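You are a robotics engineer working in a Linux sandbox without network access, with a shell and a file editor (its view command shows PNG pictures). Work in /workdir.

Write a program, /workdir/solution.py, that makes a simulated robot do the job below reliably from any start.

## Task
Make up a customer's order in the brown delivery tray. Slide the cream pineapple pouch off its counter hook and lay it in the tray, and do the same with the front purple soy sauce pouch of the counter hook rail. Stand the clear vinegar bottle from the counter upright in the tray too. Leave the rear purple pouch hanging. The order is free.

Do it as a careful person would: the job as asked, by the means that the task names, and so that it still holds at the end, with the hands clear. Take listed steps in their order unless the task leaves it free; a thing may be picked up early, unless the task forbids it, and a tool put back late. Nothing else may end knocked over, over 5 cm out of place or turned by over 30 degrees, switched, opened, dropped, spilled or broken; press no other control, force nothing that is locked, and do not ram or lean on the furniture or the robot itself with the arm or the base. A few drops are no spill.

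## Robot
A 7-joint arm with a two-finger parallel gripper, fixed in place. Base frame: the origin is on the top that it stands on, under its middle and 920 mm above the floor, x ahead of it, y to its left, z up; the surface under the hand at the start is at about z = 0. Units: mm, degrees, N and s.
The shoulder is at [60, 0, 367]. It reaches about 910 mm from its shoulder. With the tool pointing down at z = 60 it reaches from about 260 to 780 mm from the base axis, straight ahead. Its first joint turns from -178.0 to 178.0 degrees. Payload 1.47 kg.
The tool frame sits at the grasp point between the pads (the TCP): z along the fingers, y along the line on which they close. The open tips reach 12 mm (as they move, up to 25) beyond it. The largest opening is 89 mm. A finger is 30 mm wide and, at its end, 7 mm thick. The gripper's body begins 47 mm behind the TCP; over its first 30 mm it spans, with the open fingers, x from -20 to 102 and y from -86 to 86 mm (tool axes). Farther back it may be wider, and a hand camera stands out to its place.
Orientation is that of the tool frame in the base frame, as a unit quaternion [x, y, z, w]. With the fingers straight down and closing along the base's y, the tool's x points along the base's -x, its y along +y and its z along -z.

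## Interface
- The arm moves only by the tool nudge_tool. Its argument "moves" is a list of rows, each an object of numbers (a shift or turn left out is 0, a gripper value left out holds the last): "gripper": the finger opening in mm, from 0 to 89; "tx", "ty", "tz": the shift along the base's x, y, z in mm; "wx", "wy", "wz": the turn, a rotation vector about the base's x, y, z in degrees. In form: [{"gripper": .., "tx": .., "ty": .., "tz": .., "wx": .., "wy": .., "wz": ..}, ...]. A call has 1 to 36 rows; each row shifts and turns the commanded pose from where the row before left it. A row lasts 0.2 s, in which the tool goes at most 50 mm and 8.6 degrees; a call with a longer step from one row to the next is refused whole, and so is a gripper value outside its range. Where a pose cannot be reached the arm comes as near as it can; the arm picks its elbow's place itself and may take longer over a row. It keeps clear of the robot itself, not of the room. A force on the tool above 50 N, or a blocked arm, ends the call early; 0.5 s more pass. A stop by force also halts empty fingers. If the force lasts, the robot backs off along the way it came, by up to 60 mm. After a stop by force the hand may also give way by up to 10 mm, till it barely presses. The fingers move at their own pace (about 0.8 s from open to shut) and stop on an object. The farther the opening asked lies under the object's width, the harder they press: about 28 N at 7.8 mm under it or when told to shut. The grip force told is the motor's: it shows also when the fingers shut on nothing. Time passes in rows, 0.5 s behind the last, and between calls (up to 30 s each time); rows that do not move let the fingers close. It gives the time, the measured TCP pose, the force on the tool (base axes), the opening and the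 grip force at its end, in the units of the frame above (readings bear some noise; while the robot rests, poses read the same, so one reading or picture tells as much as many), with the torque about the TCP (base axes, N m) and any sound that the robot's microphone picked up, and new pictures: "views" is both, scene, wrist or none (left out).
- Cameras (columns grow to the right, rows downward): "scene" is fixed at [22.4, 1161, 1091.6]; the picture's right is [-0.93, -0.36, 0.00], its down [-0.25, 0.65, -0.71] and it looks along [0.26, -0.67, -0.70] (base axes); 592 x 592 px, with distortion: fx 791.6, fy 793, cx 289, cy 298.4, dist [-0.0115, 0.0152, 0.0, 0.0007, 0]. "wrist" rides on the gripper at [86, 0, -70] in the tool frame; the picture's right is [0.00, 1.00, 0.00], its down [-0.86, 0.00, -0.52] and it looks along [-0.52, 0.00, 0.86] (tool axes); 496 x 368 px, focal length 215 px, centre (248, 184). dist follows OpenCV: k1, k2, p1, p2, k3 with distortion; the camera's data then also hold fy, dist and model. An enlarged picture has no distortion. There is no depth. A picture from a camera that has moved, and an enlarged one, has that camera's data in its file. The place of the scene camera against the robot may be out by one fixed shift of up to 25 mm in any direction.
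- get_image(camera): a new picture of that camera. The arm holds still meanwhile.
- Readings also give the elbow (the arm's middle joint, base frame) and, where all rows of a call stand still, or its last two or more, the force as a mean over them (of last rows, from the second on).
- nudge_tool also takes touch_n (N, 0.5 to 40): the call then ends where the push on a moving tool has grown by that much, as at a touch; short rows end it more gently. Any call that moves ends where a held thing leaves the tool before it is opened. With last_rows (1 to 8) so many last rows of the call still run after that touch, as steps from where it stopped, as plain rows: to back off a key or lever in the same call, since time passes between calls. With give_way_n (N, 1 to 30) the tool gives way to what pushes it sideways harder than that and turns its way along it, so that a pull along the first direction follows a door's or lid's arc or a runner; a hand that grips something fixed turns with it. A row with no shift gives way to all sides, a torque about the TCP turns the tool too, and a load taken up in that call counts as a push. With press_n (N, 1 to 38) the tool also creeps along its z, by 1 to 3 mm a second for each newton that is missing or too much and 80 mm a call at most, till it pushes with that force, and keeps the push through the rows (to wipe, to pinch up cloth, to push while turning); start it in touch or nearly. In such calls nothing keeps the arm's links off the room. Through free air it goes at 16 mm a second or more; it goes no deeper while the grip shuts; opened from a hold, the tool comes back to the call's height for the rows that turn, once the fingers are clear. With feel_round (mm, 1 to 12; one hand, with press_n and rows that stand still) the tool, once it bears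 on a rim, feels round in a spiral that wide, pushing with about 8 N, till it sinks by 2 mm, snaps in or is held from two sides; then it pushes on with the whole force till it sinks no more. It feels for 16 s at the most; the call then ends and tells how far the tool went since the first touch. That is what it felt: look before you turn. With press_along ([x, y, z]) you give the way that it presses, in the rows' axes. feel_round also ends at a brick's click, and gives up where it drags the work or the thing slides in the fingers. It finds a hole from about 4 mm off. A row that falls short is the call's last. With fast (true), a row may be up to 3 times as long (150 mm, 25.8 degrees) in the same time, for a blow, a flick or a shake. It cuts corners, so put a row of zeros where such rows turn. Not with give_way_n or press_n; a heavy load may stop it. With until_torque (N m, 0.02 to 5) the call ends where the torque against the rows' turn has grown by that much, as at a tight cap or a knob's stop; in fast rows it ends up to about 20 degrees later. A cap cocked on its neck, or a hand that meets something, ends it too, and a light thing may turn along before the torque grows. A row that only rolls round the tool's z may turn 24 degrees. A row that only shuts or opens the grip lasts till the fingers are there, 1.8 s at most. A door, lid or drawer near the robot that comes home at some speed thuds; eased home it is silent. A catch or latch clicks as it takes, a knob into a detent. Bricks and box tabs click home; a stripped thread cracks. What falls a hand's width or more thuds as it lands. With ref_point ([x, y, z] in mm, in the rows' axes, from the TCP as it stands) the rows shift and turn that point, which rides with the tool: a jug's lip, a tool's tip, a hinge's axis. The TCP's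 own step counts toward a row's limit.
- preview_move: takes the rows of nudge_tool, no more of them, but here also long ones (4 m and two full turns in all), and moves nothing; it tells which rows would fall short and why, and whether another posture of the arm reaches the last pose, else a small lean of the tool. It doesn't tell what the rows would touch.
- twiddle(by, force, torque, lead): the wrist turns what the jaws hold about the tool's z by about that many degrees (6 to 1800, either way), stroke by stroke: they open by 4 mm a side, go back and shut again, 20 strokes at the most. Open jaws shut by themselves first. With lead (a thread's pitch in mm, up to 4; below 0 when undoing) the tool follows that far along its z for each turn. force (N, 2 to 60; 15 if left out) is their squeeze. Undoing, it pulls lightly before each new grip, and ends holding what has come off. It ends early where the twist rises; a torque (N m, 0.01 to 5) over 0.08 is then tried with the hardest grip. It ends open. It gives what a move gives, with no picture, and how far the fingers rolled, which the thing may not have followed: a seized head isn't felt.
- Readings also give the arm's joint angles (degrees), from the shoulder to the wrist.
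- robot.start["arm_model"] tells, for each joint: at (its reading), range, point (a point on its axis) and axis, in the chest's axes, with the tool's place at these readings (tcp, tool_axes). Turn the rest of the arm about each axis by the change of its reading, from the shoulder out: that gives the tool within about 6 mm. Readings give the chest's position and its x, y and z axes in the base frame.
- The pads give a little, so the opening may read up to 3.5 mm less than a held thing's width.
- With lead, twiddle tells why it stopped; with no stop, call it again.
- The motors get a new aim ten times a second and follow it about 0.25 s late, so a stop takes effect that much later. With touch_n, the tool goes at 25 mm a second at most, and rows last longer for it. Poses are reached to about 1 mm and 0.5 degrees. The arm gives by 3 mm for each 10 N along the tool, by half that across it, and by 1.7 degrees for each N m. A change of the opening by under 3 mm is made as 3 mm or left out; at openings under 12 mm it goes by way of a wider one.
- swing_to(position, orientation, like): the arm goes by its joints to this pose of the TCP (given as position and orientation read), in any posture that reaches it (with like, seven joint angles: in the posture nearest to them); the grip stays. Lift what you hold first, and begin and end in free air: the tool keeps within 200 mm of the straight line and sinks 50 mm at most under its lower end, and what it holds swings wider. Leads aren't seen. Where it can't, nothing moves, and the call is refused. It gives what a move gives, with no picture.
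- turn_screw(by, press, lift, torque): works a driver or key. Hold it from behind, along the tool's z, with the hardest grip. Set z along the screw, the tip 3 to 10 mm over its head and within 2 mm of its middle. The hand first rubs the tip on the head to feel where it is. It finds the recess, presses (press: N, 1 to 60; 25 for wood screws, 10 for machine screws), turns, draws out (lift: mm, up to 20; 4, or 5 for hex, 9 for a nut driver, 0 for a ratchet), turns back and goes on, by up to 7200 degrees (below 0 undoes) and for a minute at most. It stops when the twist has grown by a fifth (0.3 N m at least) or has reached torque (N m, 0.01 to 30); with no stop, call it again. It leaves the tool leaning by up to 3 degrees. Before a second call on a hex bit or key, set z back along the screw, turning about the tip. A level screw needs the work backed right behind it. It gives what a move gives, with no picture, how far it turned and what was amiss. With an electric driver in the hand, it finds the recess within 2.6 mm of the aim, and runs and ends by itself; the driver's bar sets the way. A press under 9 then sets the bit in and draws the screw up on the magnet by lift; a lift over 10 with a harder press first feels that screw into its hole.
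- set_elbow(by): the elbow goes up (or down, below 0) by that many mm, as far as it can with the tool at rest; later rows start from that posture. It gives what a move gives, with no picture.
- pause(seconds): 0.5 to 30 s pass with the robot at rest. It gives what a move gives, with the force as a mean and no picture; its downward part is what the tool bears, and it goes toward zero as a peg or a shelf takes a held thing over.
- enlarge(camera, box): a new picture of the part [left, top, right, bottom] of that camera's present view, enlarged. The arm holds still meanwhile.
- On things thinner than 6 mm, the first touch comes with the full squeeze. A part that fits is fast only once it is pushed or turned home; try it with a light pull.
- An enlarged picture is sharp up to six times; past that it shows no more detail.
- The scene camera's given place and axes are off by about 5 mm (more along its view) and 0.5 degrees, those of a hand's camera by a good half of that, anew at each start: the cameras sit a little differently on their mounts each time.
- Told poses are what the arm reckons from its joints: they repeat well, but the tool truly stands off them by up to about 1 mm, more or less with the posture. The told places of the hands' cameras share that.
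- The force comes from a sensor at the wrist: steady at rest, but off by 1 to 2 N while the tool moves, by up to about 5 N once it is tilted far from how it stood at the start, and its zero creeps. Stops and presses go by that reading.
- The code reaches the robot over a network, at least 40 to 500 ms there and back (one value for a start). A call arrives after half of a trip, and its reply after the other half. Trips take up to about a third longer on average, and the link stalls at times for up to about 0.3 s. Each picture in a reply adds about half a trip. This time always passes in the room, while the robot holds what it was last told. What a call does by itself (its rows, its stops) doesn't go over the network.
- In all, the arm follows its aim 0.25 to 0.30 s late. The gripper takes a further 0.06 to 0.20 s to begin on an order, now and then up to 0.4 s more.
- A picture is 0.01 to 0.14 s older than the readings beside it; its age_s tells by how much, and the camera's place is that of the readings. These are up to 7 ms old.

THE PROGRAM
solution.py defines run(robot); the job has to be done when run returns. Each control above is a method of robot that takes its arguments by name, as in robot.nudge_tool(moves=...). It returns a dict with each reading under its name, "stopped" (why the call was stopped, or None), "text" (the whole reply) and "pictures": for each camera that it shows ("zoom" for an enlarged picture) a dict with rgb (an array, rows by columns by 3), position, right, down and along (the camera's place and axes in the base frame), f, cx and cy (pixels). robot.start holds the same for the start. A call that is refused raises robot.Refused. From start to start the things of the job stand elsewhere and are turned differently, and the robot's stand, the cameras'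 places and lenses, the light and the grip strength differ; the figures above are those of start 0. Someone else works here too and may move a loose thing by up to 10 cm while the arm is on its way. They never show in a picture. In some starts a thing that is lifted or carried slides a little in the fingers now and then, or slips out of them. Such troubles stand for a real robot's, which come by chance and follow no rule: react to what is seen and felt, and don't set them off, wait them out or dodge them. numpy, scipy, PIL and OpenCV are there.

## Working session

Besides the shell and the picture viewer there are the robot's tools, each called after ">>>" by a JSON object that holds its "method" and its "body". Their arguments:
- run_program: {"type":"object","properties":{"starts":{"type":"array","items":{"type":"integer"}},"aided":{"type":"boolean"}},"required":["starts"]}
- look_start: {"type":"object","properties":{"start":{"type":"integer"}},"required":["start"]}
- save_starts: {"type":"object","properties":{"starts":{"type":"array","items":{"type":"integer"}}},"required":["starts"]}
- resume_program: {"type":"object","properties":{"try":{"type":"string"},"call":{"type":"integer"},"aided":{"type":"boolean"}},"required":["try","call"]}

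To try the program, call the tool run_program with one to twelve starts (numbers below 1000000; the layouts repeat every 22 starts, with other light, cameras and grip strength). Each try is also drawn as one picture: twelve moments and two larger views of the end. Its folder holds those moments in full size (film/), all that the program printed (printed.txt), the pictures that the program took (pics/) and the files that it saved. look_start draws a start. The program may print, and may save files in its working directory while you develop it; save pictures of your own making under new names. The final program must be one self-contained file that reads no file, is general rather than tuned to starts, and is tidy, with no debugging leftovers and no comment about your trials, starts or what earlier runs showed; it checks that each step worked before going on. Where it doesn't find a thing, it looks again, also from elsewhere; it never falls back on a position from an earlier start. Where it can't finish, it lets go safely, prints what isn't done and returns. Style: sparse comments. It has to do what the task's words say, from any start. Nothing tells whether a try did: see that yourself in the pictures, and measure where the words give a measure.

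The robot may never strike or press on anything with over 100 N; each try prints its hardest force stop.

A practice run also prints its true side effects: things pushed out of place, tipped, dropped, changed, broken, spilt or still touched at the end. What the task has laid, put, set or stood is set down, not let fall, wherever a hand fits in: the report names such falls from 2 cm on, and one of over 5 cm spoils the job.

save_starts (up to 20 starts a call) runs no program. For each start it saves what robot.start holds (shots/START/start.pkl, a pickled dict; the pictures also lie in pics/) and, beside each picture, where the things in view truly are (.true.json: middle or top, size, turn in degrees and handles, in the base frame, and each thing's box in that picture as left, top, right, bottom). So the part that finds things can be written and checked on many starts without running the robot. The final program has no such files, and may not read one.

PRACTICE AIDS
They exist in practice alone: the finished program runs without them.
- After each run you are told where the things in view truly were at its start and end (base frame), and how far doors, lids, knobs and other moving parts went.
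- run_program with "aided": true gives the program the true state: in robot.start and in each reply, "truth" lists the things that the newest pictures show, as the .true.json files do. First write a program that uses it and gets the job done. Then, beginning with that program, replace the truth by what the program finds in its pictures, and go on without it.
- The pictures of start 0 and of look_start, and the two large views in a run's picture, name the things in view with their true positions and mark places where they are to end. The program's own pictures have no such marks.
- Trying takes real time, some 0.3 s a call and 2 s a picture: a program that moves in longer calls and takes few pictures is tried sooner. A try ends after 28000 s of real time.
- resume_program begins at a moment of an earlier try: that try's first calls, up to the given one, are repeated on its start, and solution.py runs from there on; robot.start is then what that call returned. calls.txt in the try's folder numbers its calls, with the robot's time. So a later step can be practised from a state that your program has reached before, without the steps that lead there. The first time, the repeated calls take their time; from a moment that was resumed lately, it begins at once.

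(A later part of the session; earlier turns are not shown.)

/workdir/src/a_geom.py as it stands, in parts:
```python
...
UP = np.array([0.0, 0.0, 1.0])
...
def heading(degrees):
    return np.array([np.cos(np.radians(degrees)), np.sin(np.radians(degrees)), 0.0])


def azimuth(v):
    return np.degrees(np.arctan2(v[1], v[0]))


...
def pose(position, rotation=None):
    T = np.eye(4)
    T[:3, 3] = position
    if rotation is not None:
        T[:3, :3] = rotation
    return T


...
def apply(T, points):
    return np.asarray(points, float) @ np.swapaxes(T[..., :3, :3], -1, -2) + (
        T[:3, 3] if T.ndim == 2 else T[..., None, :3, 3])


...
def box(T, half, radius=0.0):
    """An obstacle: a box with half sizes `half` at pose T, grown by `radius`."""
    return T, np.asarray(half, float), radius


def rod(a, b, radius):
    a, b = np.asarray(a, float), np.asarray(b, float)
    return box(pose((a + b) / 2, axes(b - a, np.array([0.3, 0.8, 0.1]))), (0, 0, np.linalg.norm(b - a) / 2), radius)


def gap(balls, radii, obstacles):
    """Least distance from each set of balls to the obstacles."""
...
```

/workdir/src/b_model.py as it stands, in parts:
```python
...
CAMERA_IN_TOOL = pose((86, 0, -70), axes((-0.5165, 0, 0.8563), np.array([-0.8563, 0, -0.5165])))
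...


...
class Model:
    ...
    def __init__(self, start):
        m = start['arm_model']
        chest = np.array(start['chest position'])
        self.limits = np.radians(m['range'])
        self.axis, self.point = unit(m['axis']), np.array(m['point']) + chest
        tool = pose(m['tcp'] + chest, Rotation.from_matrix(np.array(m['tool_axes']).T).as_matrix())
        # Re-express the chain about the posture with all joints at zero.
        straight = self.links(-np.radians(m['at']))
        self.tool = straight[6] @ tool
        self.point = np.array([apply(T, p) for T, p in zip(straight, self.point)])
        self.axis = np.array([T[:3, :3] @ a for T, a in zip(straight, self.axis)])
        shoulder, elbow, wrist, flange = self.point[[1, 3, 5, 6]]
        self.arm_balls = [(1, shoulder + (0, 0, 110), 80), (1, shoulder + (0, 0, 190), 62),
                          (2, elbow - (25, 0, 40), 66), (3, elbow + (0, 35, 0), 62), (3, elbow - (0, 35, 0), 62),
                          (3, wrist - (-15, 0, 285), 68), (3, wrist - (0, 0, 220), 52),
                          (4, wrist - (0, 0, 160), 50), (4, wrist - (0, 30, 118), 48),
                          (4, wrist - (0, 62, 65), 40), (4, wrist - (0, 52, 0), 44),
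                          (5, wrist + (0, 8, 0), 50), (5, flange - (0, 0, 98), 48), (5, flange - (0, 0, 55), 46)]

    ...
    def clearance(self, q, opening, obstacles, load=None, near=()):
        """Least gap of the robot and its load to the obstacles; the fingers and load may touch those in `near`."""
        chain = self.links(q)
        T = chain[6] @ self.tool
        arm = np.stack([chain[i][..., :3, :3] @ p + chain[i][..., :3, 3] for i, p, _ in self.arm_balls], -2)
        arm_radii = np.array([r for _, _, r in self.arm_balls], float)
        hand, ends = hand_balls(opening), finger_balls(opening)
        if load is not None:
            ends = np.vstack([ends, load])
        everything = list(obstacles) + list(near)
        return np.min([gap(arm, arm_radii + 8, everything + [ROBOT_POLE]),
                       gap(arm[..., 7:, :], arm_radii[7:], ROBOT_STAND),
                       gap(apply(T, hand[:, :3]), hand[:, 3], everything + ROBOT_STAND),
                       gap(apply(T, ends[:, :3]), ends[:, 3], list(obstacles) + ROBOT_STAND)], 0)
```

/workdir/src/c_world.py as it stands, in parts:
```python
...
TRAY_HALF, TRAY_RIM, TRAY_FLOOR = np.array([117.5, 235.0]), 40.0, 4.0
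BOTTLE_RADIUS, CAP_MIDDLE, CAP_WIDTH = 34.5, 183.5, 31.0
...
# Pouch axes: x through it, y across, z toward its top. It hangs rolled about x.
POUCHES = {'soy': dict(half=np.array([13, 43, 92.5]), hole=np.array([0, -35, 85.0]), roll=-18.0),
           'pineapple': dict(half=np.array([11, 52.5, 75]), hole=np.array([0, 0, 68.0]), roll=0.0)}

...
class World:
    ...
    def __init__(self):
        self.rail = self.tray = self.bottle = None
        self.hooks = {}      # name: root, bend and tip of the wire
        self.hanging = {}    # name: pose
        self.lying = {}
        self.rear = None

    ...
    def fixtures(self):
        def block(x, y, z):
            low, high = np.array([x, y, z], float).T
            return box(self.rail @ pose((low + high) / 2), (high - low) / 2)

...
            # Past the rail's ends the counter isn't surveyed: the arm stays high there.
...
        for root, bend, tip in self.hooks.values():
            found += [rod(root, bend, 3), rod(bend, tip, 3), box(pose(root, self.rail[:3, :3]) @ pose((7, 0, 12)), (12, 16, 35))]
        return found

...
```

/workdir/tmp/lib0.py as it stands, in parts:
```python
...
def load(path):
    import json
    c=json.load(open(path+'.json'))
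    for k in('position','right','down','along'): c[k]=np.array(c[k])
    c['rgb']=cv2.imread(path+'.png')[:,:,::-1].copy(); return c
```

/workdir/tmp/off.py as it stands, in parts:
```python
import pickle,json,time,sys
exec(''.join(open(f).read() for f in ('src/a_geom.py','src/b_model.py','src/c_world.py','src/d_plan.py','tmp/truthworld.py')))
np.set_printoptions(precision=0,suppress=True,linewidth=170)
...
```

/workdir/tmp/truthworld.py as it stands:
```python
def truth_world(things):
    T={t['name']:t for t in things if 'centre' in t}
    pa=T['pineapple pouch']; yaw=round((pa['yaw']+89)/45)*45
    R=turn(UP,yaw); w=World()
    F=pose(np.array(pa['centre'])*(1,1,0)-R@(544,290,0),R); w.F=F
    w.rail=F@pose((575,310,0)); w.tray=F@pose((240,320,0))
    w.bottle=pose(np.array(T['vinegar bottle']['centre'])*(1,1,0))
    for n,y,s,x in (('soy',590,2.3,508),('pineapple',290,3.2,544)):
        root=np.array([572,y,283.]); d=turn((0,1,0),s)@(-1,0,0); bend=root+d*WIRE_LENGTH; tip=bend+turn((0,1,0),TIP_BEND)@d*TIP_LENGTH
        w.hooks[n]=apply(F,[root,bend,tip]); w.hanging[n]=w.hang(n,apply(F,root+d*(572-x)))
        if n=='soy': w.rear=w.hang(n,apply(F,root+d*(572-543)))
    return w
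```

```bash
cd /workdir && ls src tmp | tr '\n' ' ' && python3 - <<'E'
s=open('src/b_model.py').read()
s=s.replace("""ROBOT_STAND = [box(pose((0, 48, 50)), (142, 192, 52)), rod((-100, 172, 100), (-100, 172, 1000), 36),
               rod((60, 0, 100), (60, 0, 370), 68)]
""","""ROBOT_POLE = rod((-100, 172, 100), (-100, 172, 1000), 45)
ROBOT_STAND = [box(pose((0, 48, 50)), (142, 192, 52)), ROBOT_POLE, rod((60, 0, 100), (60, 0, 370), 68)]
""")
s=s.replace("gap(arm, arm_radii + 8, everything),","gap(arm, arm_radii + 8, everything + [ROBOT_POLE]),\n                      ")
open('src/b_model.py','w').write(s)

s=open('src/c_world.py').read()
s=s.replace("BAR_LOW, BAR_HIGH, BAR_THICK = 285.0, 315.0, 12.0\n","BAR_LOW, BAR_HIGH, BAR_THICK, POST, WALL = 285.0, 315.0, 12.0, 360.0, 100.0\n")
s=s.replace("WIRE_LENGTH, TIP_LENGTH, TIP_BEND = 172.0, 19.0, 31.0\n","WIRE_HEIGHT, WIRE_LENGTH, WIRE_SLOPE, TIP_LENGTH, TIP_BEND = 283.0, 172.0, 2.8, 19.0, 31.0\n")
s=s.replace("self.rail = self.posts = self.tray","self.rail = self.tray")
old=s[s.index("        a, b = self.posts"):s.index("        for root, bend, tip in self.hooks.values():")]
s=s.replace(old,"""        found = [block((-900, 200), (-1300, 1300), (-100, 0)), block((WALL, 300), (-1300, 1300), (0, 1500)),
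                 block((0, BAR_THICK), (-POST - 20, POST + 20), (BAR_LOW, BAR_HIGH))]
        for side in (-1, 1):
            found.append(block((10, 40), (side * POST - 14, side * POST + 14), (0, BAR_HIGH + 6)))
            # Past the rail's ends the counter isn't surveyed: the arm stays high there.
            beyond = sorted((side * (POST + 235), side * 1300))
            found += [block((-720, WALL), beyond, (0, 190)), block((-40, WALL), beyond, (0, 600))]
""")
open('src/c_world.py','w').write(s)
s=open('tmp/truthworld.py').read()
s=s.replace("w.rail=F@pose((575,0,0)); w.posts=(-50,670);","w.rail=F@pose((575,310,0));")
open('tmp/truthworld.py','w').write(s)
E
cat > src/c2_sight.py <<'E'


# ---------------------------------------------------------------- seeing

def ramp(value, zero, one):
    return np.clip((value - zero) / (one - zero), 0, 1)


def camera_pose(picture):
    return pose(picture['position'], np.column_stack([picture[k] for k in ('right', 'down', 'along')]))


def colour_maps(rgb):
    """How well each pixel fits the colours of the things, with the picture's colour cast taken out."""
    rgb = cv2.GaussianBlur(rgb.astype(np.float32), (0, 0), 0.7) + 4
    top = rgb.max(2)
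    grey = (rgb.min(2) > 0.68 * top) & (top > 60) & (top < 240)
    if grey.sum() > 2000:
        rgb *= (1, 0.945, 0.89) / np.median(rgb[grey] / top[grey, None], 0)
    hue, sat, light = cv2.split(cv2.cvtColor(rgb / 255, cv2.COLOR_RGB2HSV))
    hue, light = (hue + 60) % 360 - 60, light / np.percentile(light, 60)

    def hues(low, high, soft=4):
        return ramp(hue, low - soft, low) * ramp(hue, high + soft, high)

    ridges = cv2.morphologyEx(np.log(rgb.min(2)), cv2.MORPH_TOPHAT, np.ones((9, 9), np.uint8))
    return {'rail': hues(85, 190, 20) * ramp(sat, 0.04, 0.12) * ramp(light, 1.0, 0.75),
            'tray': hues(24, 39) * ramp(sat, 0.30, 0.40) * ramp(sat, 0.85, 0.75),
            'cap': hues(45, 64) * ramp(sat, 0.35, 0.5) * ramp(light, 0.5, 0.7),
            'soy': hues(-48, -12, 6) * ramp(sat, 0.25, 0.4),
            'pineapple': hues(3, 18) * ramp(sat, 0.38, 0.5) * ramp(light, 0.4, 0.6),
            'cream': hues(33, 70) * ramp(sat, 0.16, 0.26),
            'wire': ramp(ridges, 0.03, 0.5) * ramp(sat, 0.35, 0.2)}


class View:
    def __init__(self, picture, correction=None):
        self.camera = camera_pose(picture) if correction is None else correction @ camera_pose(picture)
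        self.focal = np.array([picture['f'], picture.get('fy', picture['f'])])
        self.centre = np.array([picture['cx'], picture['cy']]) - 0.5
        rgb = np.ascontiguousarray(picture['rgb'])
        if picture.get('dist') is not None:
            K = np.array([[self.focal[0], 0, self.centre[0]], [0, self.focal[1], self.centre[1]], [0, 0, 1]])
            rgb = cv2.undistort(rgb, K, np.array(picture['dist'], float))
        self.maps, self.blurred = colour_maps(rgb), {}

    def project(self, points):
        local = (points - self.camera[:3, 3]) @ self.camera[:3, :3]
        return self.centre + self.focal * local[..., :2] / np.maximum(local[..., 2:], 1e-3)

    def on_plane(self, pixels, height):
        rays = np.insert((pixels - self.centre) / self.focal, 2, 1, axis=-1) @ self.camera[:3, :3].T
        return self.camera[:3, 3] + rays * (height - self.camera[2, 3]) / np.minimum(rays[..., 2:], -1e-3)

    def sample(self, colour, points, blur):
        """The colour map's values where the points appear; nan outside the picture."""
        if (colour, blur) not in self.blurred:
            self.blurred[colour, blur] = cv2.GaussianBlur(self.maps[colour], (0, 0), blur)
        pixels = np.moveaxis(self.project(points)[..., ::-1], -1, 0)
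        return ndimage.map_coordinates(self.blurred[colour, blur], pixels, order=1, cval=np.nan)


def contrast(views, T, pattern, blur=0.8):
    """Mean over the pattern's pairs of points of how much more the first shows the colour than the second."""
    total = 0
    for view, (colour, on, off) in product(views, pattern):
        total = total + np.nan_to_num(view.sample(colour, apply(T, on), blur) - view.sample(colour, apply(T, off), blur)).mean(-1)
    return total / len(views) / len(pattern)


def pairs(colour, points, *offsets):
    """A pattern's part: the colour shows at the points, and doesn't at these offsets from them."""
    points = np.asarray(points, float)
    return colour, np.vstack([points] * len(offsets)), np.vstack([points + by for by in offsets])


def search(score, centre, span, count=1500):
    """The best values within the span about the centre, and their score."""
    rng = np.random.default_rng(0)
    centre, span = np.asarray(centre, float), np.asarray(span, float)
    pool = centre + span * rng.uniform(-1, 1, (count, len(span)))
    step = 1.5 * span / count ** (1 / len(span))
    for _ in range(9):
        marks = np.concatenate([score(pool[k:k + 4000]) for k in range(0, len(pool), 4000)])
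        best = pool[np.argsort(-marks)[:20]]
        moved = np.repeat(best, 15, 0) + step * rng.normal(size=(300, len(span)))
        pool, step = np.vstack([best, np.clip(moved, centre - span, centre + span)]), 0.65 * step
    return best[0], marks.max()


def level_poses(values):
    """Poses on the counter from rows of x, y and yaw."""
    values = np.asarray(values, float)
    T = np.zeros(values.shape[:-1] + (4, 4)) + np.eye(4)
    T[..., :3, :3] = Rotation.from_rotvec(np.radians(values[..., 2:]) * UP).as_matrix()
    T[..., :2, 3] = values[..., :2]
    return T


def refine(views, T, pattern, span, blur=0.8, count=1500):
    """The pose on the counter near T where the pattern fits best, and how well."""
    values, mark = search(lambda v: contrast(views, T @ level_poses(v), pattern, blur), (0, 0, 0), span, count)
    return T @ level_poses(values), mark


def tray_pattern(*margins):
    on, off = [], []
    for axis, side, z, margin in product((0, 1), (-1, 1), (0, TRAY_RIM), margins):
        edge = np.insert(np.outer(np.linspace(-0.85, 0.85, 6), TRAY_HALF[1 - axis]), axis, side * TRAY_HALF[axis], axis=1)
        edge, out = np.insert(edge, 2, z, axis=1), side * margin * np.eye(3)[axis]
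        on.append(edge - out)
        off.append(edge + out)
    return [('tray', np.vstack(on), np.vstack(off))]


def rail_pattern(margin):
    bar = [(BAR_THICK / 2, y, (BAR_LOW + BAR_HIGH) / 2) for y in np.linspace(-POST, POST, 14)]
    posts = [(25, side * POST, z) for side, z in product((-1, 1), range(30, 271, 60))]
    return [pairs('rail', bar, *(margin * np.array(by) for by in ((0.7, 0, 0.7), (-0.7, 0, -0.7), (0.7, 0, -0.7), (-0.7, 0, 0.7)))),
            pairs('rail', posts, *(margin * heading(a) for a in range(0, 360, 90)))]


def find_rail(views):
    def placed(v):
        zero = np.zeros(v.shape[:-1])
        return level_poses(np.stack([zero, zero, v[..., 2]], -1)) @ level_poses(np.stack([v[..., 0], v[..., 1], zero], -1))

    values, _ = search(lambda v: contrast(views, placed(v), rail_pattern(90), 7), (600, 0, 0), (350, 700, 180), 60000)
    T, _ = refine(views, placed(values), rail_pattern(50), (60, 60, 8), 3)
    return refine(views, T, rail_pattern(26), (20, 20, 3), 1.5)


def find_tray(views):
    def score(v):
        return contrast(views, level_poses(v), tray_pattern(50), 5)

    values, _ = search(score, (100, 0, 0), (800, 900, 90), 30000)
    return refine(views, level_poses(values), tray_pattern(5, 15), (40, 40, 8))


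def find_caps(view, height):
    """Where yellow caps stand if they are at this height, the likeliest first."""
    mask = ndimage.binary_fill_holes(cv2.morphologyEx((view.maps['cap'] > 0.4).astype(np.uint8), cv2.MORPH_CLOSE, np.ones((3, 3), np.uint8)))
    labels, count = ndimage.label(mask)
    found = []
    for k in np.flatnonzero(np.bincount(labels.ravel())[1:] > 20) + 1:
        pixels = np.argwhere(labels == k)[:, ::-1].astype(np.int32)
        hull = cv2.convexHull(pixels)
        m = cv2.moments(hull)
        if m['m00'] < 10:
            continue
        cap = view.on_plane(np.array([m['m10'], m['m01']]) / m['m00'], height)
        rims = cap + [CAP_WIDTH / 2 * heading(a) + z * UP for a, z in product(range(0, 360, 20), (-8.5, 8.5))]
        expected = cv2.contourArea(cv2.convexHull(view.project(rims).astype(np.float32)))
        found.append((len(pixels) / max(expected, 1), cap))
    return sorted(found, key=lambda f: abs(np.log(f[0])))
E
cat > tmp/pre.py <<'E'
import pickle,json,time,sys,glob
exec(''.join(open(f).read() for f in ('src/a_geom.py','src/b_model.py','src/c_world.py','src/c2_sight.py','src/d_plan.py','tmp/truthworld.py')))
np.set_printoptions(precision=1,suppress=True,linewidth=170)
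def loadpic(path):
    c=json.load(open(path+'.json')); c['rgb']=cv2.imread(path+'.png')[:,:,::-1].copy(); return c
def err(T,truth,half=False):
    E=np.linalg.inv(truth)@T; a=azimuth(E[:3,0])
    if half and abs(a)>90: a=(a+90)%180-90
    return np.array([E[0,3],E[1,3],a])
def shot(s):
    return pickle.load(open(f'shots/{s}/start.pkl','rb')),truth_world(json.load(open(f'shots/{s}/pics/000_scene.true.json'))['things'])
E
cat > tmp/s1.py <<'E'
exec(open('tmp/pre.py').read())
for s in map(int,sys.argv[1:]):
    d,w=shot(s); t=time.time(); v=View(d['pictures']['scene'])
    R,a=find_rail([v]); T,b=find_tray([v]); caps=find_caps(v,CAP_MIDDLE)
    print(s,'rail',err(R,w.rail),f'{a:.2f} tray',err(T,w.tray,1),f'{b:.2f}',[(round(float(k),2),(c-w.bottle[:3,3])[:2].round().tolist()) for k,c in caps[:2]],f'{time.time()-t:.1f}s')
E
python3 tmp/s1.py $(seq 0 39) 2>&1 | sed 's/  */ /g'
```

```text
src: a_geom.py b_model.py c_world.py d_plan.py e_arm.py  tmp: aided1.py aided2.py aided3.py col.py dbg.py dev.py k.py lib0.py m.py mont.py off.py offall.sh ov.py pr.sh scene_a.png scene_b.png t1.py t2.py top.py truthworld.py v.png w0.png w1.png w2.png w3.png wrist_a.png wrist_b.png x1.py 0 rail [ 26.8 -22.2 -1.2] 0.40 tray [ 8.4 -12.2 0. ] 0.50 [(1.27, [18.0, -21.0]), (0.05, [-36.0, 406.0])] 1.5s
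1 rail [24.1 6.4 -4.4] 0.38 tray [-4.6 3.6 0.1] 0.46 [(1.14, [6.0, -1.0]), (0.21, [19.0, 525.0])] 1.3s
2 rail [-11.7 15.1 -1.7] 0.21 tray [12.5 19.6 -0.3] 0.50 [(1.14, [29.0, 6.0]), (0.17, [96.0, 493.0])] 1.4s
3 rail [21.9 4.2 -5.5] 0.28 tray [ 7.2 -6. 0.2] 0.53 [(1.14, [19.0, -20.0]), (0.2, [15.0, 702.0])] 1.4s
4 rail [18.8 -1.2 -0.1] 0.45 tray [-5.2 8.8 -0.3] 0.52 [(1.17, [2.0, -0.0]), (0.17, [-1051.0, -856.0])] 1.4s
5 rail [12.8 2.7 -1.8] 0.43 tray [5.6 2.5 0.3] 0.52 [(0.9, [8.0, -0.0]), (0.18, [27.0, 467.0])] 1.3s
6 rail [39.1 -5.6 -3.2] 0.39 tray [0.9 7.1 0.1] 0.46 [(1.14, [23.0, -15.0]), (0.19, [73.0, 555.0])] 1.4s
7 rail [ 2.6 21.9 -7.9] 0.27 tray [13.2 -7. 0.2] 0.61 [(1.17, [23.0, -24.0]), (0.17, [111.0, 613.0])] 1.3s
8 rail [ 31.7 -21.8 -2.5] 0.44 tray [ 6.6 -18.3 -1. ] 0.44 [(1.33, [23.0, -33.0]), (0.18, [74.0, 529.0])] 1.5s
9 rail [ 14.7 -69.5 -0.1] 0.47 tray [-5.9 -9.9 -0.3] 0.59 [(1.25, [-4.0, -23.0])] 1.4s
10 rail [18.1 -1.4 -1.3] 0.45 tray [-2.3 13.6 -0.2] 0.50 [(1.22, [2.0, 11.0]), (0.17, [-74.0, 485.0])] 1.4s
11 rail [10.6 10.5 -4.1] 0.34 tray [-17.1 -2.9 -0.5] 0.61 [(0.89, [2.0, -3.0]), (0.11, [93.0, 371.0])] 1.4s
12 rail [ 7.9 -54.7 0.5] 0.46 tray [-12.7 -2.2 0.4] 0.62 [(1.3, [-6.0, -11.0]), (0.09, [13.0, 535.0])] 1.5s
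13 rail [ 63.8 -100.5 0.9] 0.39 tray [ 7.8 -15.1 0.1] 0.39 [(1.13, [-20.0, -55.0]), (0.21, [581.0, 380.0])] 1.3s
14 rail [ 21.2 -29.9 -1. ] 0.51 tray [ 1.9 -16.6 -0.2] 0.56 [(1.32, [7.0, -26.0])] 1.5s
15 rail [17.3 23.8 -7.2] 0.36 tray [12.9 -4.7 -0.3] 0.57 [(1.25, [19.0, -12.0]), (0.26, [79.0, 630.0])] 1.3s
16 rail [ 21.8 -27.8 -0.6] 0.46 tray [ 4.5 -18.5 1.1] 0.59 [(1.18, [9.0, -20.0])] 1.5s
17 rail [-1.3 17.5 -1.1] 0.43 tray [-1.4 14.8 0. ] 0.63 [(0.59, [-11.0, 18.0]), (0.2, [-113.0, 478.0])] 1.3s
18 rail [21.5 8.3 -3.1] 0.39 tray [0.3 5.9 0.3] 0.57 [(1.29, [10.0, 2.0]), (0.2, [18.0, 523.0])] 1.5s
19 rail [ 27.9 -33.9 -3.6] 0.40 tray [ -1.4 -18.6 -1.2] 0.47 [(0.95, [6.0, -32.0]), (0.23, [-68.0, 497.0])] 1.4s
20 rail [ 45.9 -17.2 -4.3] 0.38 tray [11.4 -8.7 -1.3] 0.36 [(1.27, [-7.0, -58.0]), (0.28, [532.0, 374.0])] 1.5s
21 rail [21.6 -5.1 -3.6] 0.31 tray [10.6 10.9 -0.6] 0.65 [(1.24, [10.0, 7.0]), (0.23, [144.0, 547.0])] 1.5s
22 rail [ 9. 13. -0.4] 0.35 tray [-8.9 4.4 -0.5] 0.60 [(1.0, [1.0, -0.0]), (0.09, [-58.0, 430.0])] 1.8s
23 rail [ 8.7 -26.7 -1.4] 0.38 tray [ -9.2 -18.5 0.5] 0.49 [(1.37, [-4.0, -30.0]), (0.16, [-10.0, 493.0])] 1.4s
24 rail [-5.3 9.4 0. ] 0.48 tray [-7.3 4.8 0.5] 0.60 [(1.2, [-5.0, 8.0]), (0.26, [76.0, 469.0])] 1.5s
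25 rail [ 14.9 -63. 0.6] 0.47 tray [ -4.5 -10.6 0.3] 0.40 [(1.27, [2.0, -23.0]), (0.07, [24.0, 698.0])] 1.4s
26 rail [-361.8 -533. -62.7] 0.18 tray [-1.4 3.5 -0.3] 0.68 [(1.0, [1.0, 1.0]), (0.12, [-647.0, 89.0])] 1.4s
27 rail [21.8 54.4 -0.5] 0.39 tray [4.5 3.4 0.2] 0.68 [(1.19, [9.0, 1.0])] 1.3s
28 rail [10.9 3.8 -2. ] 0.39 tray [ 0.8 -0.2 0.2] 0.58 [(1.16, [10.0, -5.0]), (0.2, [34.0, 564.0])] 1.4s
29 rail [ 1.3 -14.9 -1.1] 0.53 tray [-15.5 -4.3 -0.2] 0.58 [(1.26, [-13.0, -5.0]), (0.04, [85.0, 592.0])] 1.3s
30 rail [18.4 15.9 0.5] 0.52 tray [7.6 9. 0.2] 0.61 [(1.16, [10.0, 10.0]), (0.53, [-907.0, 872.0])] 1.4s
31 rail [ 10. -15.4 -1.3] 0.60 tray [ 0.8 -5.3 -0.9] 0.69 [(1.25, [-3.0, -6.0])] 1.4s
32 rail [ 14.2 -17.5 -2.2] 0.45 tray [ 0. -13.1 -0.3] 0.49 [(0.73, [-0.0, -12.0]), (0.19, [-41.0, 464.0])] 1.5s
33 rail [ 23.5 -23.7 -1.1] 0.32 tray [-21.7 7.4 -0.4] 0.52 [(1.08, [0.0, 4.0]), (0.14, [98.0, 397.0])] 1.4s
34 rail [ 43.8 -38.2 -1.5] 0.42 tray [ 25.6 -27.2 1. ] 0.45 [(0.72, [32.0, -50.0]), (0.31, [15.0, -3.0])] 1.6s
35 rail [ 1.1 -32.1 0.3] 0.47 tray [ -2.5 -22.3 0.9] 0.37 [(1.34, [-28.0, -28.0])] 1.4s
36 rail [23.9 8.7 -4.2] 0.40 tray [-1.8 2.6 0.3] 0.53 [(1.09, [8.0, -2.0]), (0.22, [111.0, 558.0])] 1.5s
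37 rail [-5.1 22.4 -6.4] 0.29 tray [-3.1 -5.1 -0.2] 0.62 [(1.15, [4.0, -10.0]), (0.15, [36.0, 623.0])] 1.4s
38 rail [ 19.4 -39.9 -2.2] 0.47 tray [ -5.1 -28.6 -0.8] 0.42 [(1.28, [6.0, -34.0]), (0.15, [79.0, 281.0])] 1.6s
39 rail [ 17.2 -16.6 -0.6] 0.34 tray [ 5.6 -24.4 0.2] 0.54 [(1.11, [15.0, -31.0]), (0.1, [-61.0, 436.0])] 1.5s
```

```bash
cd /workdir && cat >> tmp/pre.py <<'E'
def draw_boxes(im,v,boxes,k,col=(255,0,0)):
    for T,half,r in boxes:
        P=apply(T,np.array(list(product((-1,1),repeat=3)))*half)
        for a in range(8):
            for b in (1,2,4):
                if not a&b:
                    seg=np.linspace(P[a],P[a|b],30); seg=seg[(seg-v.camera[:3,3])@v.camera[:3,2]>20]
                    if len(seg)>1: cv2.polylines(im,[(((v.project(seg)+0.5)*k-0.5)*16).astype(np.int32)],False,col,1,cv2.LINE_AA,4)
def big(pic,k): return cv2.resize(pic['rgb'],None,fx=k,fy=k,interpolation=cv2.INTER_CUBIC)
def sheet(tiles,cols,out='tmp/v.png'):
    H=max(t.shape[0] for t in tiles); W=max(t.shape[1] for t in tiles)
    tiles=[np.pad(t,((0,H-t.shape[0]),(0,W-t.shape[1]),(0,0))) for t in tiles]
    while len(tiles)%cols: tiles.append(tiles[0]*0)
    cv2.imwrite(out,np.vstack([np.hstack(tiles[i:i+cols]) for i in range(0,len(tiles),cols)])[:,:,::-1])
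E
cat > tmp/s2.py <<'E'
exec(open('tmp/pre.py').read())
tiles=[]
for s,cam in ((10,'wrist'),(12,'wrist'),(3,'scene'),(7,'scene')):
    d,w=shot(s); pic=d['pictures'][cam]; v=View(pic); k=1.9 if cam=='wrist' else 1.3; im=big(pic,k)
    f=w.fixtures(); draw_boxes(im,v,[f[2],f[3],f[6]],k)
    if cam=='scene':
        w.rail=find_rail([v])[0]; f=w.fixtures(); draw_boxes(im,v,[f[2],f[3],f[6]],k,(0,0,255))
    tiles.append(im)
sheet(tiles,2)
E
python3 tmp/s2.py
```

```text
(no output)
```

View /workdir/tmp/v.png

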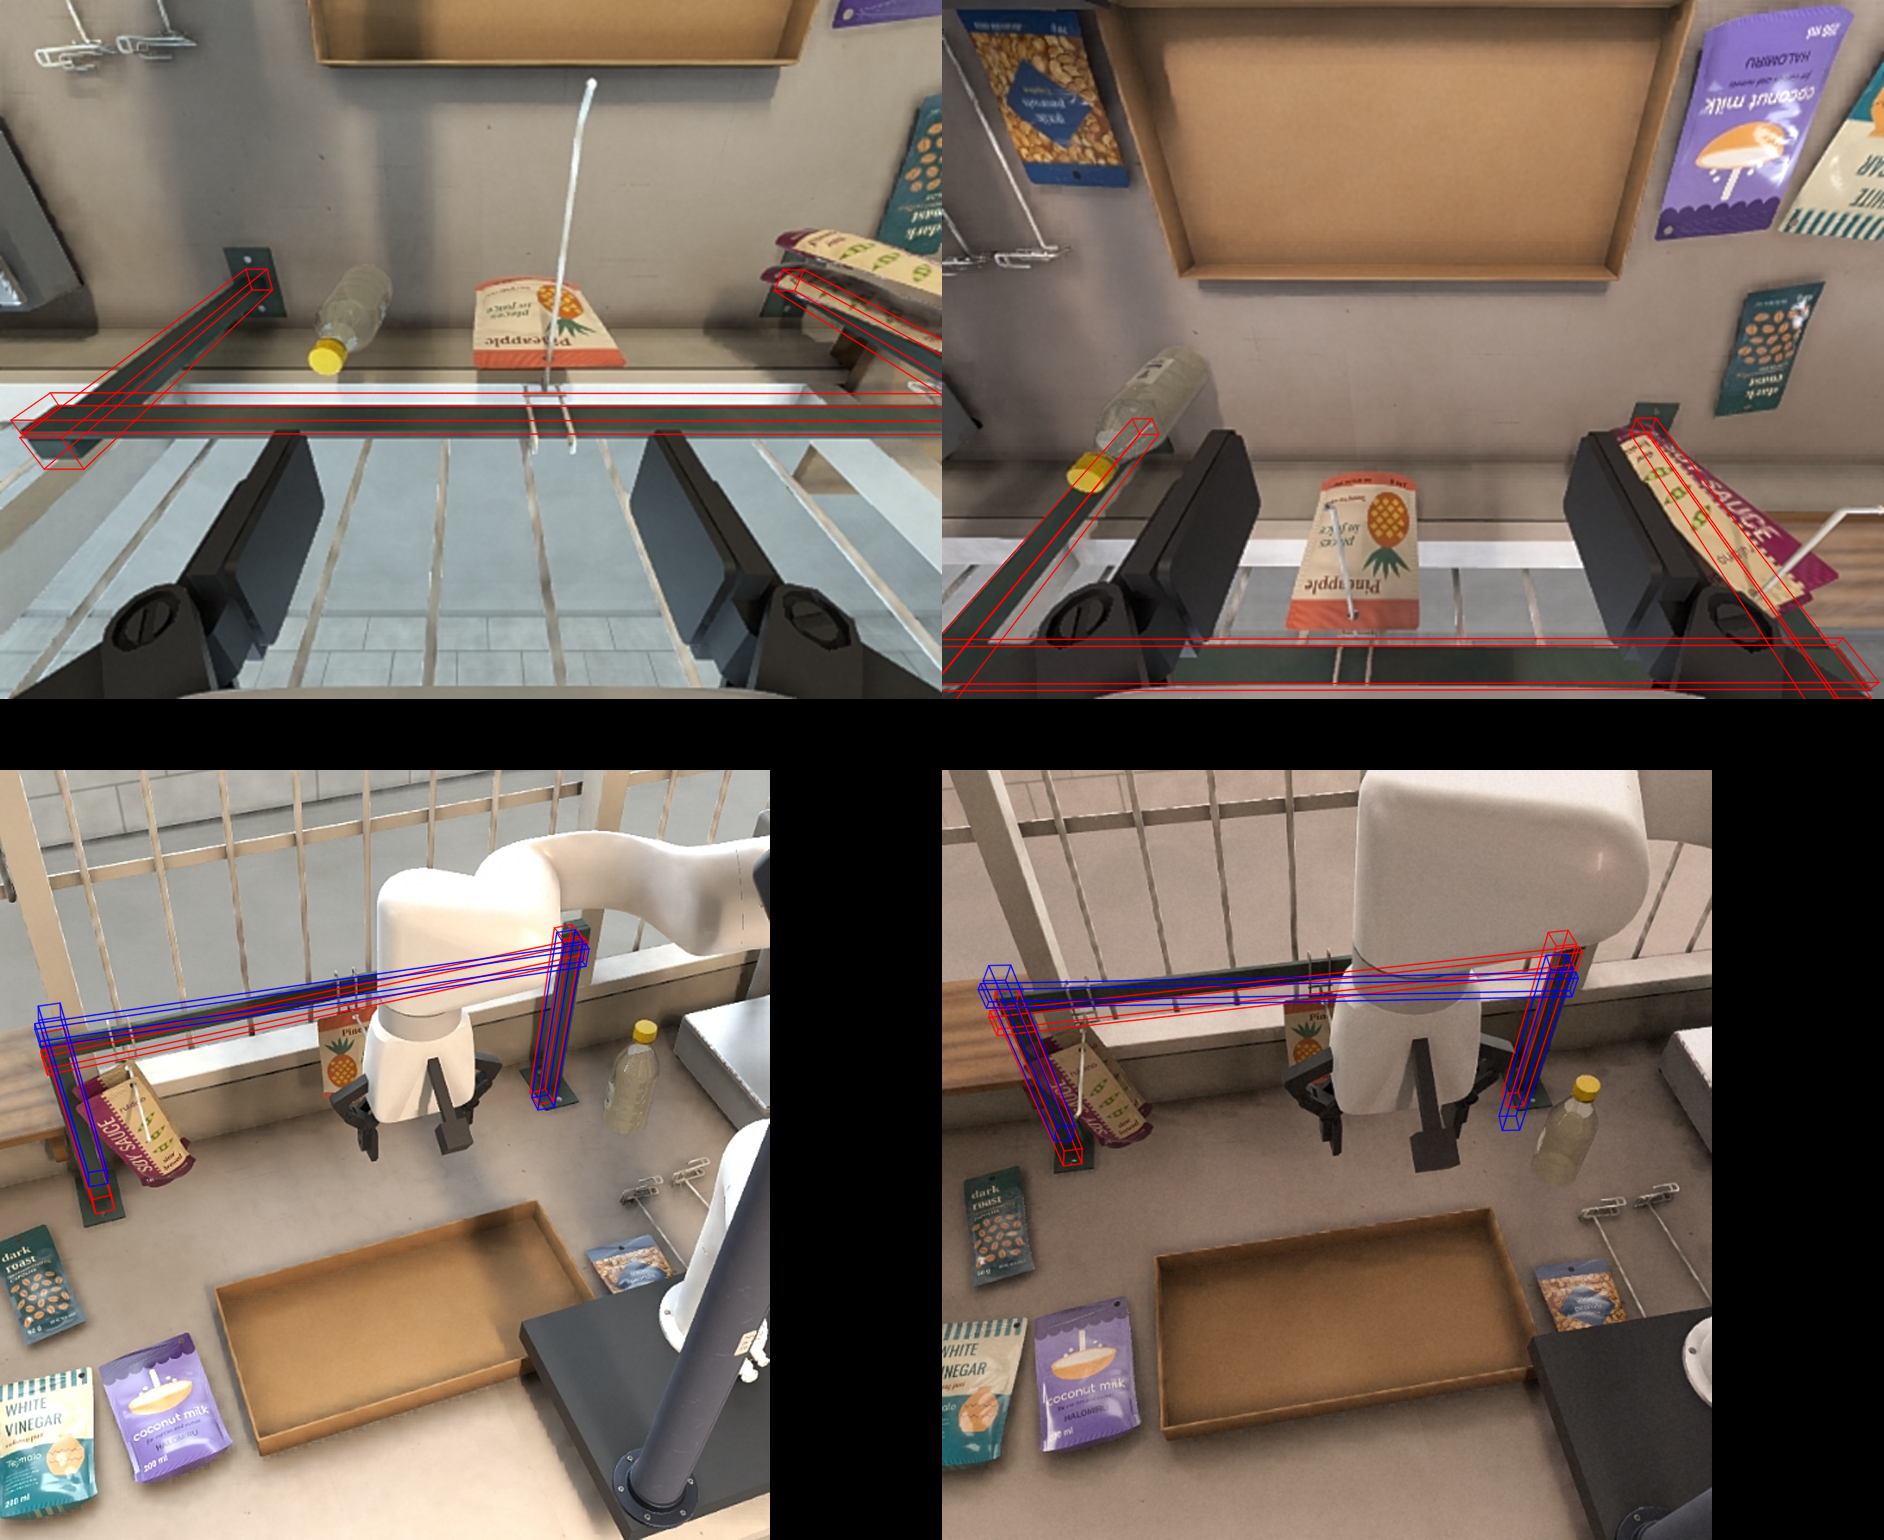

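```bash
cd /workdir && cat > tmp/s3.py <<'E'
exec(open('tmp/pre.py').read())
data=[]
for s in range(40):
    d,w=shot(s); v=View(d['pictures']['wrist']); data.append((v,w.F))
C=np.array(list(product((0,1),repeat=3)))
def render(v,F,p):
    x0,x1,z0,z1,px0,px1,ya,yb,hw,top,ext=p; k=2
    im=np.zeros((368*k,496*k),np.uint8)
    B=[((x0,x1),(y,y+(yb-ya+2*ext)/8),(z0,z1)) for y in np.linspace(ya-ext,yb+ext,9)[:-1]]
    for y in (ya,yb): B+=[((px0,px1),(y-hw,y+hw),(0,top)),((550,650),(y-30,y+30),(0,4))]
    for b in B:
        b=np.array(b); P=apply(F,b[np.arange(3),C])
        if ((P-v.camera[:3,3])@v.camera[:3,2]).min()<30: continue
        cv2.fillConvexPoly(im,cv2.convexHull((((v.project(P)+0.5)*k-0.5)*16).astype(np.int32)),255,cv2.LINE_AA,4)
    return cv2.resize(im,(496,368),interpolation=cv2.INTER_AREA)/255
def cost(p): return -sum((render(v,F,p)*(v.maps['rail']-0.4)).sum() for v,F in data)
p=np.array([580,587,285,315,587,613,-50,670,13,318,15.]); c=cost(p)
for st in (4,2,2,1,1):
    for i in range(len(p)):
        for sg in (-1,1):
            while True:
                q=p.copy(); q[i]+=sg*st; e=cost(q)
                if e<c: p,c=q,e
                else: break
    print(p,c)
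E
python3 tmp/s3.py
```

```text
[588. 587. 313. 311. 611. 609. -58. 670.   9. 306.  11.] 2586.3414229090304
[582. 581. 311. 311. 609. 609. -58. 674.   9. 302.   9.] -2049.8875314787915
[584. 581. 311. 311. 609. 609. -58. 674.   9. 302.   9.] -2225.6927007062764
[585. 580. 311. 311. 609. 609. -58. 674.   9. 303.   9.] -2255.734142019877
[585. 580. 311. 311. 609. 609. -58. 673.   9. 303.  10.] -2268.2258352711506
```

```bash
cd /workdir && cat >> tmp/pre.py <<'E'
def paint(pic,v,keys=('rail','tray','cap','soy','pineapple')):
    out=np.repeat(pic['rgb'].mean(2,keepdims=True)*0.35,3,2)
    for k in keys:
        c=dict(rail=(0,255,0),tray=(60,120,255),cap=(255,255,0),soy=(255,0,255),pineapple=(255,60,0),cream=(0,255,255),wire=(255,255,255))[k]
        m=v.maps[k][...,None]; out=out*(1-m)+m*c
    return out.astype(np.uint8)
E
cat > tmp/s4.py <<'E'
exec(open('tmp/pre.py').read())
tiles=[]
for s in (1,5,6,10,12,15,17,19,21,28,32,37):
    d,w=shot(s); pic=d['pictures']['wrist']; v=View(pic); tiles+=[cv2.resize(t,None,fx=0.65,fy=0.65,interpolation=cv2.INTER_AREA) for t in (pic['rgb'],paint(pic,v))]
    P=apply(w.F,[(583,y,300) for y in range(0,600,20)]); u=v.project(P).round().astype(int); ok=(u>=0).all(1)&(u<(496,368)).all(1)
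    top=pic['rgb'].max(2).astype(float); g=(pic['rgb'].min(2)>0.68*top)&(top>60)&(top<240)
    print(s,np.median(pic['rgb'][u[ok,1],u[ok,0]],0),np.median(pic['rgb'][g],0))
sheet(tiles,6)
E
python3 tmp/s4.py
```

```text
1 [54.5 56.  46. ] [154. 149. 140.]
5 [47.  51.5 43.5] [142. 130. 122.]
6 [64.5 64.5 54.5] [168. 155. 146.]
10 [67. 74. 62.] [150. 145. 129.]
12 [51.  47.5 46. ] [138. 121. 110.]
15 [59.  50.  36.5] [151. 124. 112.]
17 [67. 61. 49.] [182. 157. 138.]
19 [48.5 48.  37.5] [119. 110.  98.]
21 [73. 67. 56.] [167. 148. 131.]
28 [51. 51. 46.] [147. 135. 129.]
32 [51. 53. 45.] [157. 146. 137.]
37 [54. 57. 47.] [151. 142. 131.]
```

View /workdir/tmp/v.png

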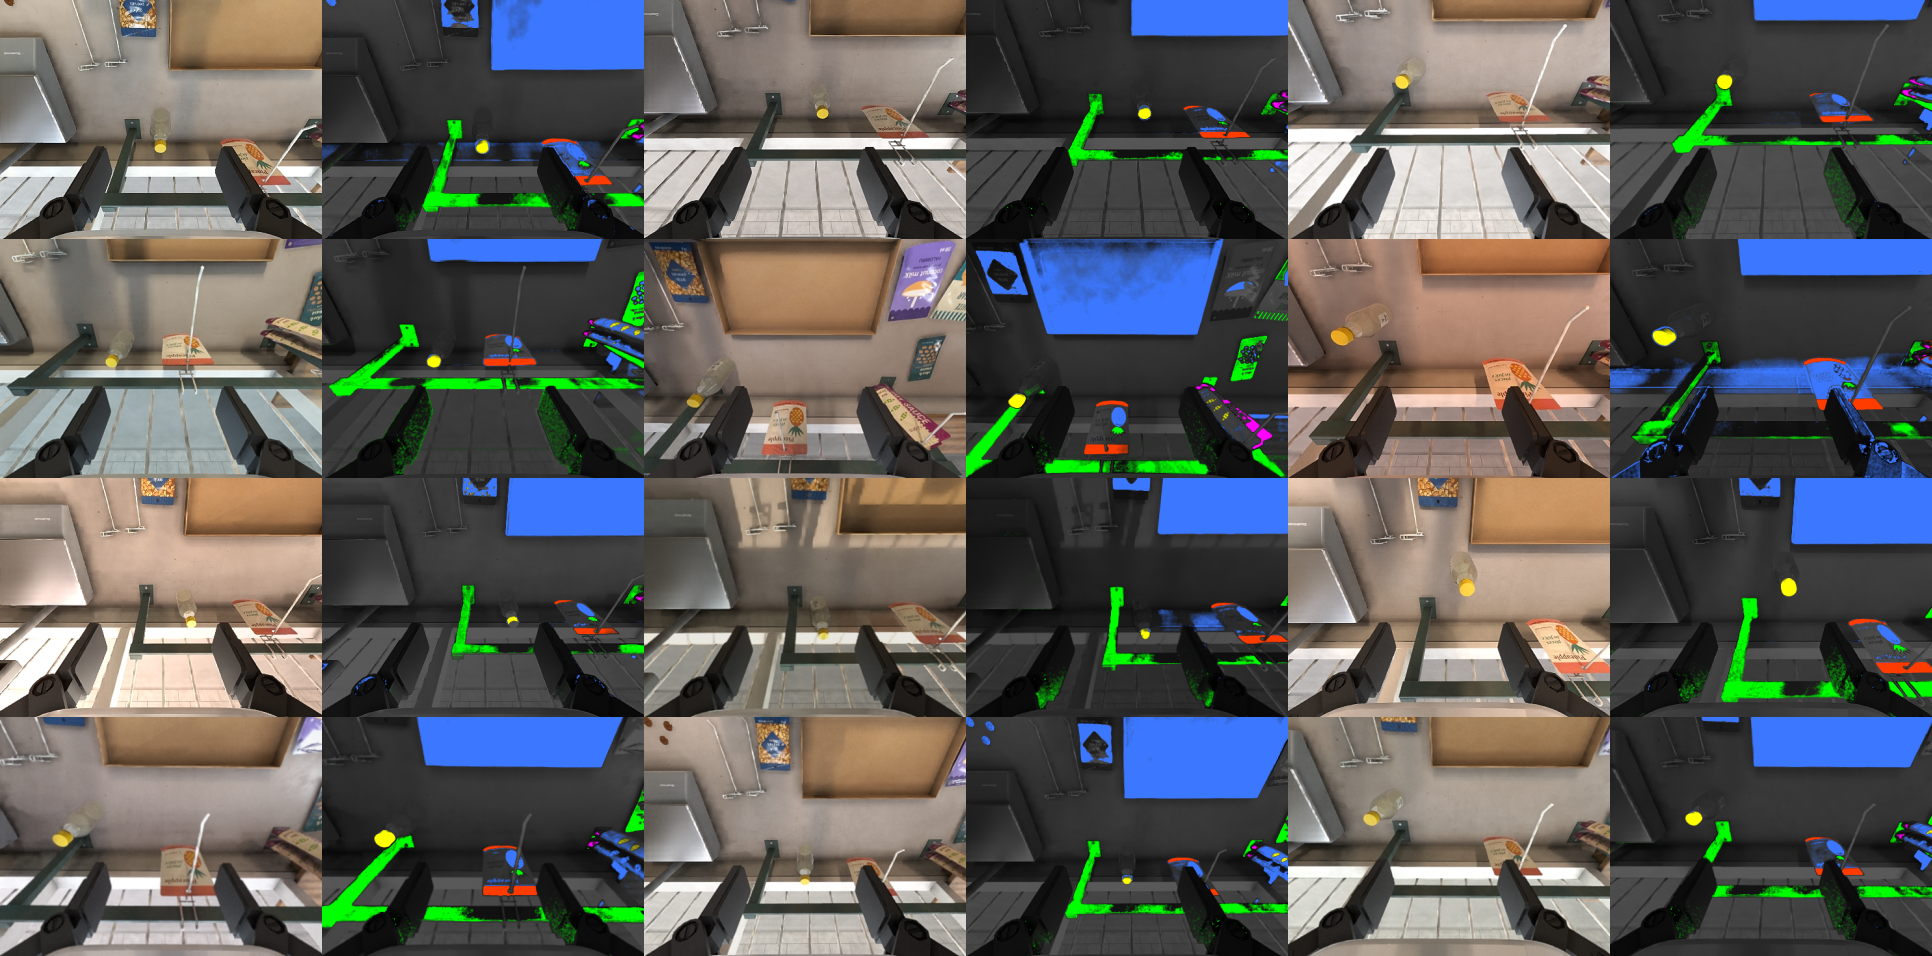

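```bash
cd /workdir && python3 - <<'E'
s=open('src/c2_sight.py').read()
old=s[s.index("def colour_maps"):s.index("class View")]
s=s.replace(old,'''def colour_maps(rgb):
    """How well each pixel fits the colours of the things, with the picture's colour cast taken out."""
    rgb = cv2.GaussianBlur(rgb.astype(np.float32), (0, 0), 0.7) + 4
    usable = rgb[(rgb.max(2) > 60) & (rgb.max(2) < 245)][::5]
    gain = np.ones(3)
    for _ in range(4):
        tint = usable * gain / (usable * gain).max(1, keepdims=True)
        greys = tint[tint.min(1) > 0.68]
        if len(greys) > 400:
            gain *= (1, 0.93, 0.865) / np.median(greys, 0)
    rgb = np.minimum(rgb * (gain / gain.min()), 259).astype(np.float32)
    hue, sat, value = cv2.split(cv2.cvtColor(rgb / 259, cv2.COLOR_RGB2HSV))
    hue, light = (hue + 60) % 360 - 60, value / np.percentile(value, 60)

    def hues(low, high, soft=4):
        return ramp(hue, low - soft, low) * ramp(hue, high + soft, high)

    green = cv2.GaussianBlur(np.log(rgb) @ np.float32([-0.6, 1, -0.4]), (0, 0), 0.8)
    ridges = cv2.morphologyEx(np.log(rgb.min(2)), cv2.MORPH_TOPHAT, np.ones((9, 9), np.uint8))
    return {'rail': ramp(green, 0.01, 0.06) * ramp(light, 0.95, 0.7) * ramp(rgb[..., 0] / rgb[..., 2], 1.55, 1.35),
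            'tray': hues(21, 39) * ramp(sat, 0.33, 0.42) * ramp(sat, 0.85, 0.75),
            'cap': hues(44, 66) * ramp(sat + 0.25 * ramp(value, 0.85, 0.97), 0.38, 0.5) * ramp(light, 0.5, 0.7),
            'soy': hues(-48, -12, 6) * ramp(sat, 0.25, 0.4),
            'pineapple': hues(2, 17) * ramp(sat, 0.38, 0.5) * ramp(light, 0.4, 0.6),
            'cream': hues(33, 70) * ramp(sat, 0.18, 0.28),
            'wire': ramp(ridges, 0.03, 0.5) * ramp(sat, 0.35, 0.2)}


''')
open('src/c2_sight.py','w').write(s)
E
cat > tmp/s4.py <<'E'
exec(open('tmp/pre.py').read())
tiles=[]
for s in (1,5,6,10,12,15,17,19,21,28,32,37,26,34,7,11,25,0):
    d,w=shot(s)
    for cam in ('wrist','scene'):
        pic=d['pictures'][cam]; v=View(pic); tiles+=[cv2.resize(paint(pic,v),(322,260),interpolation=cv2.INTER_AREA)]
sheet(tiles,6)
E
python3 tmp/s4.py
```

```text
(no output)
```

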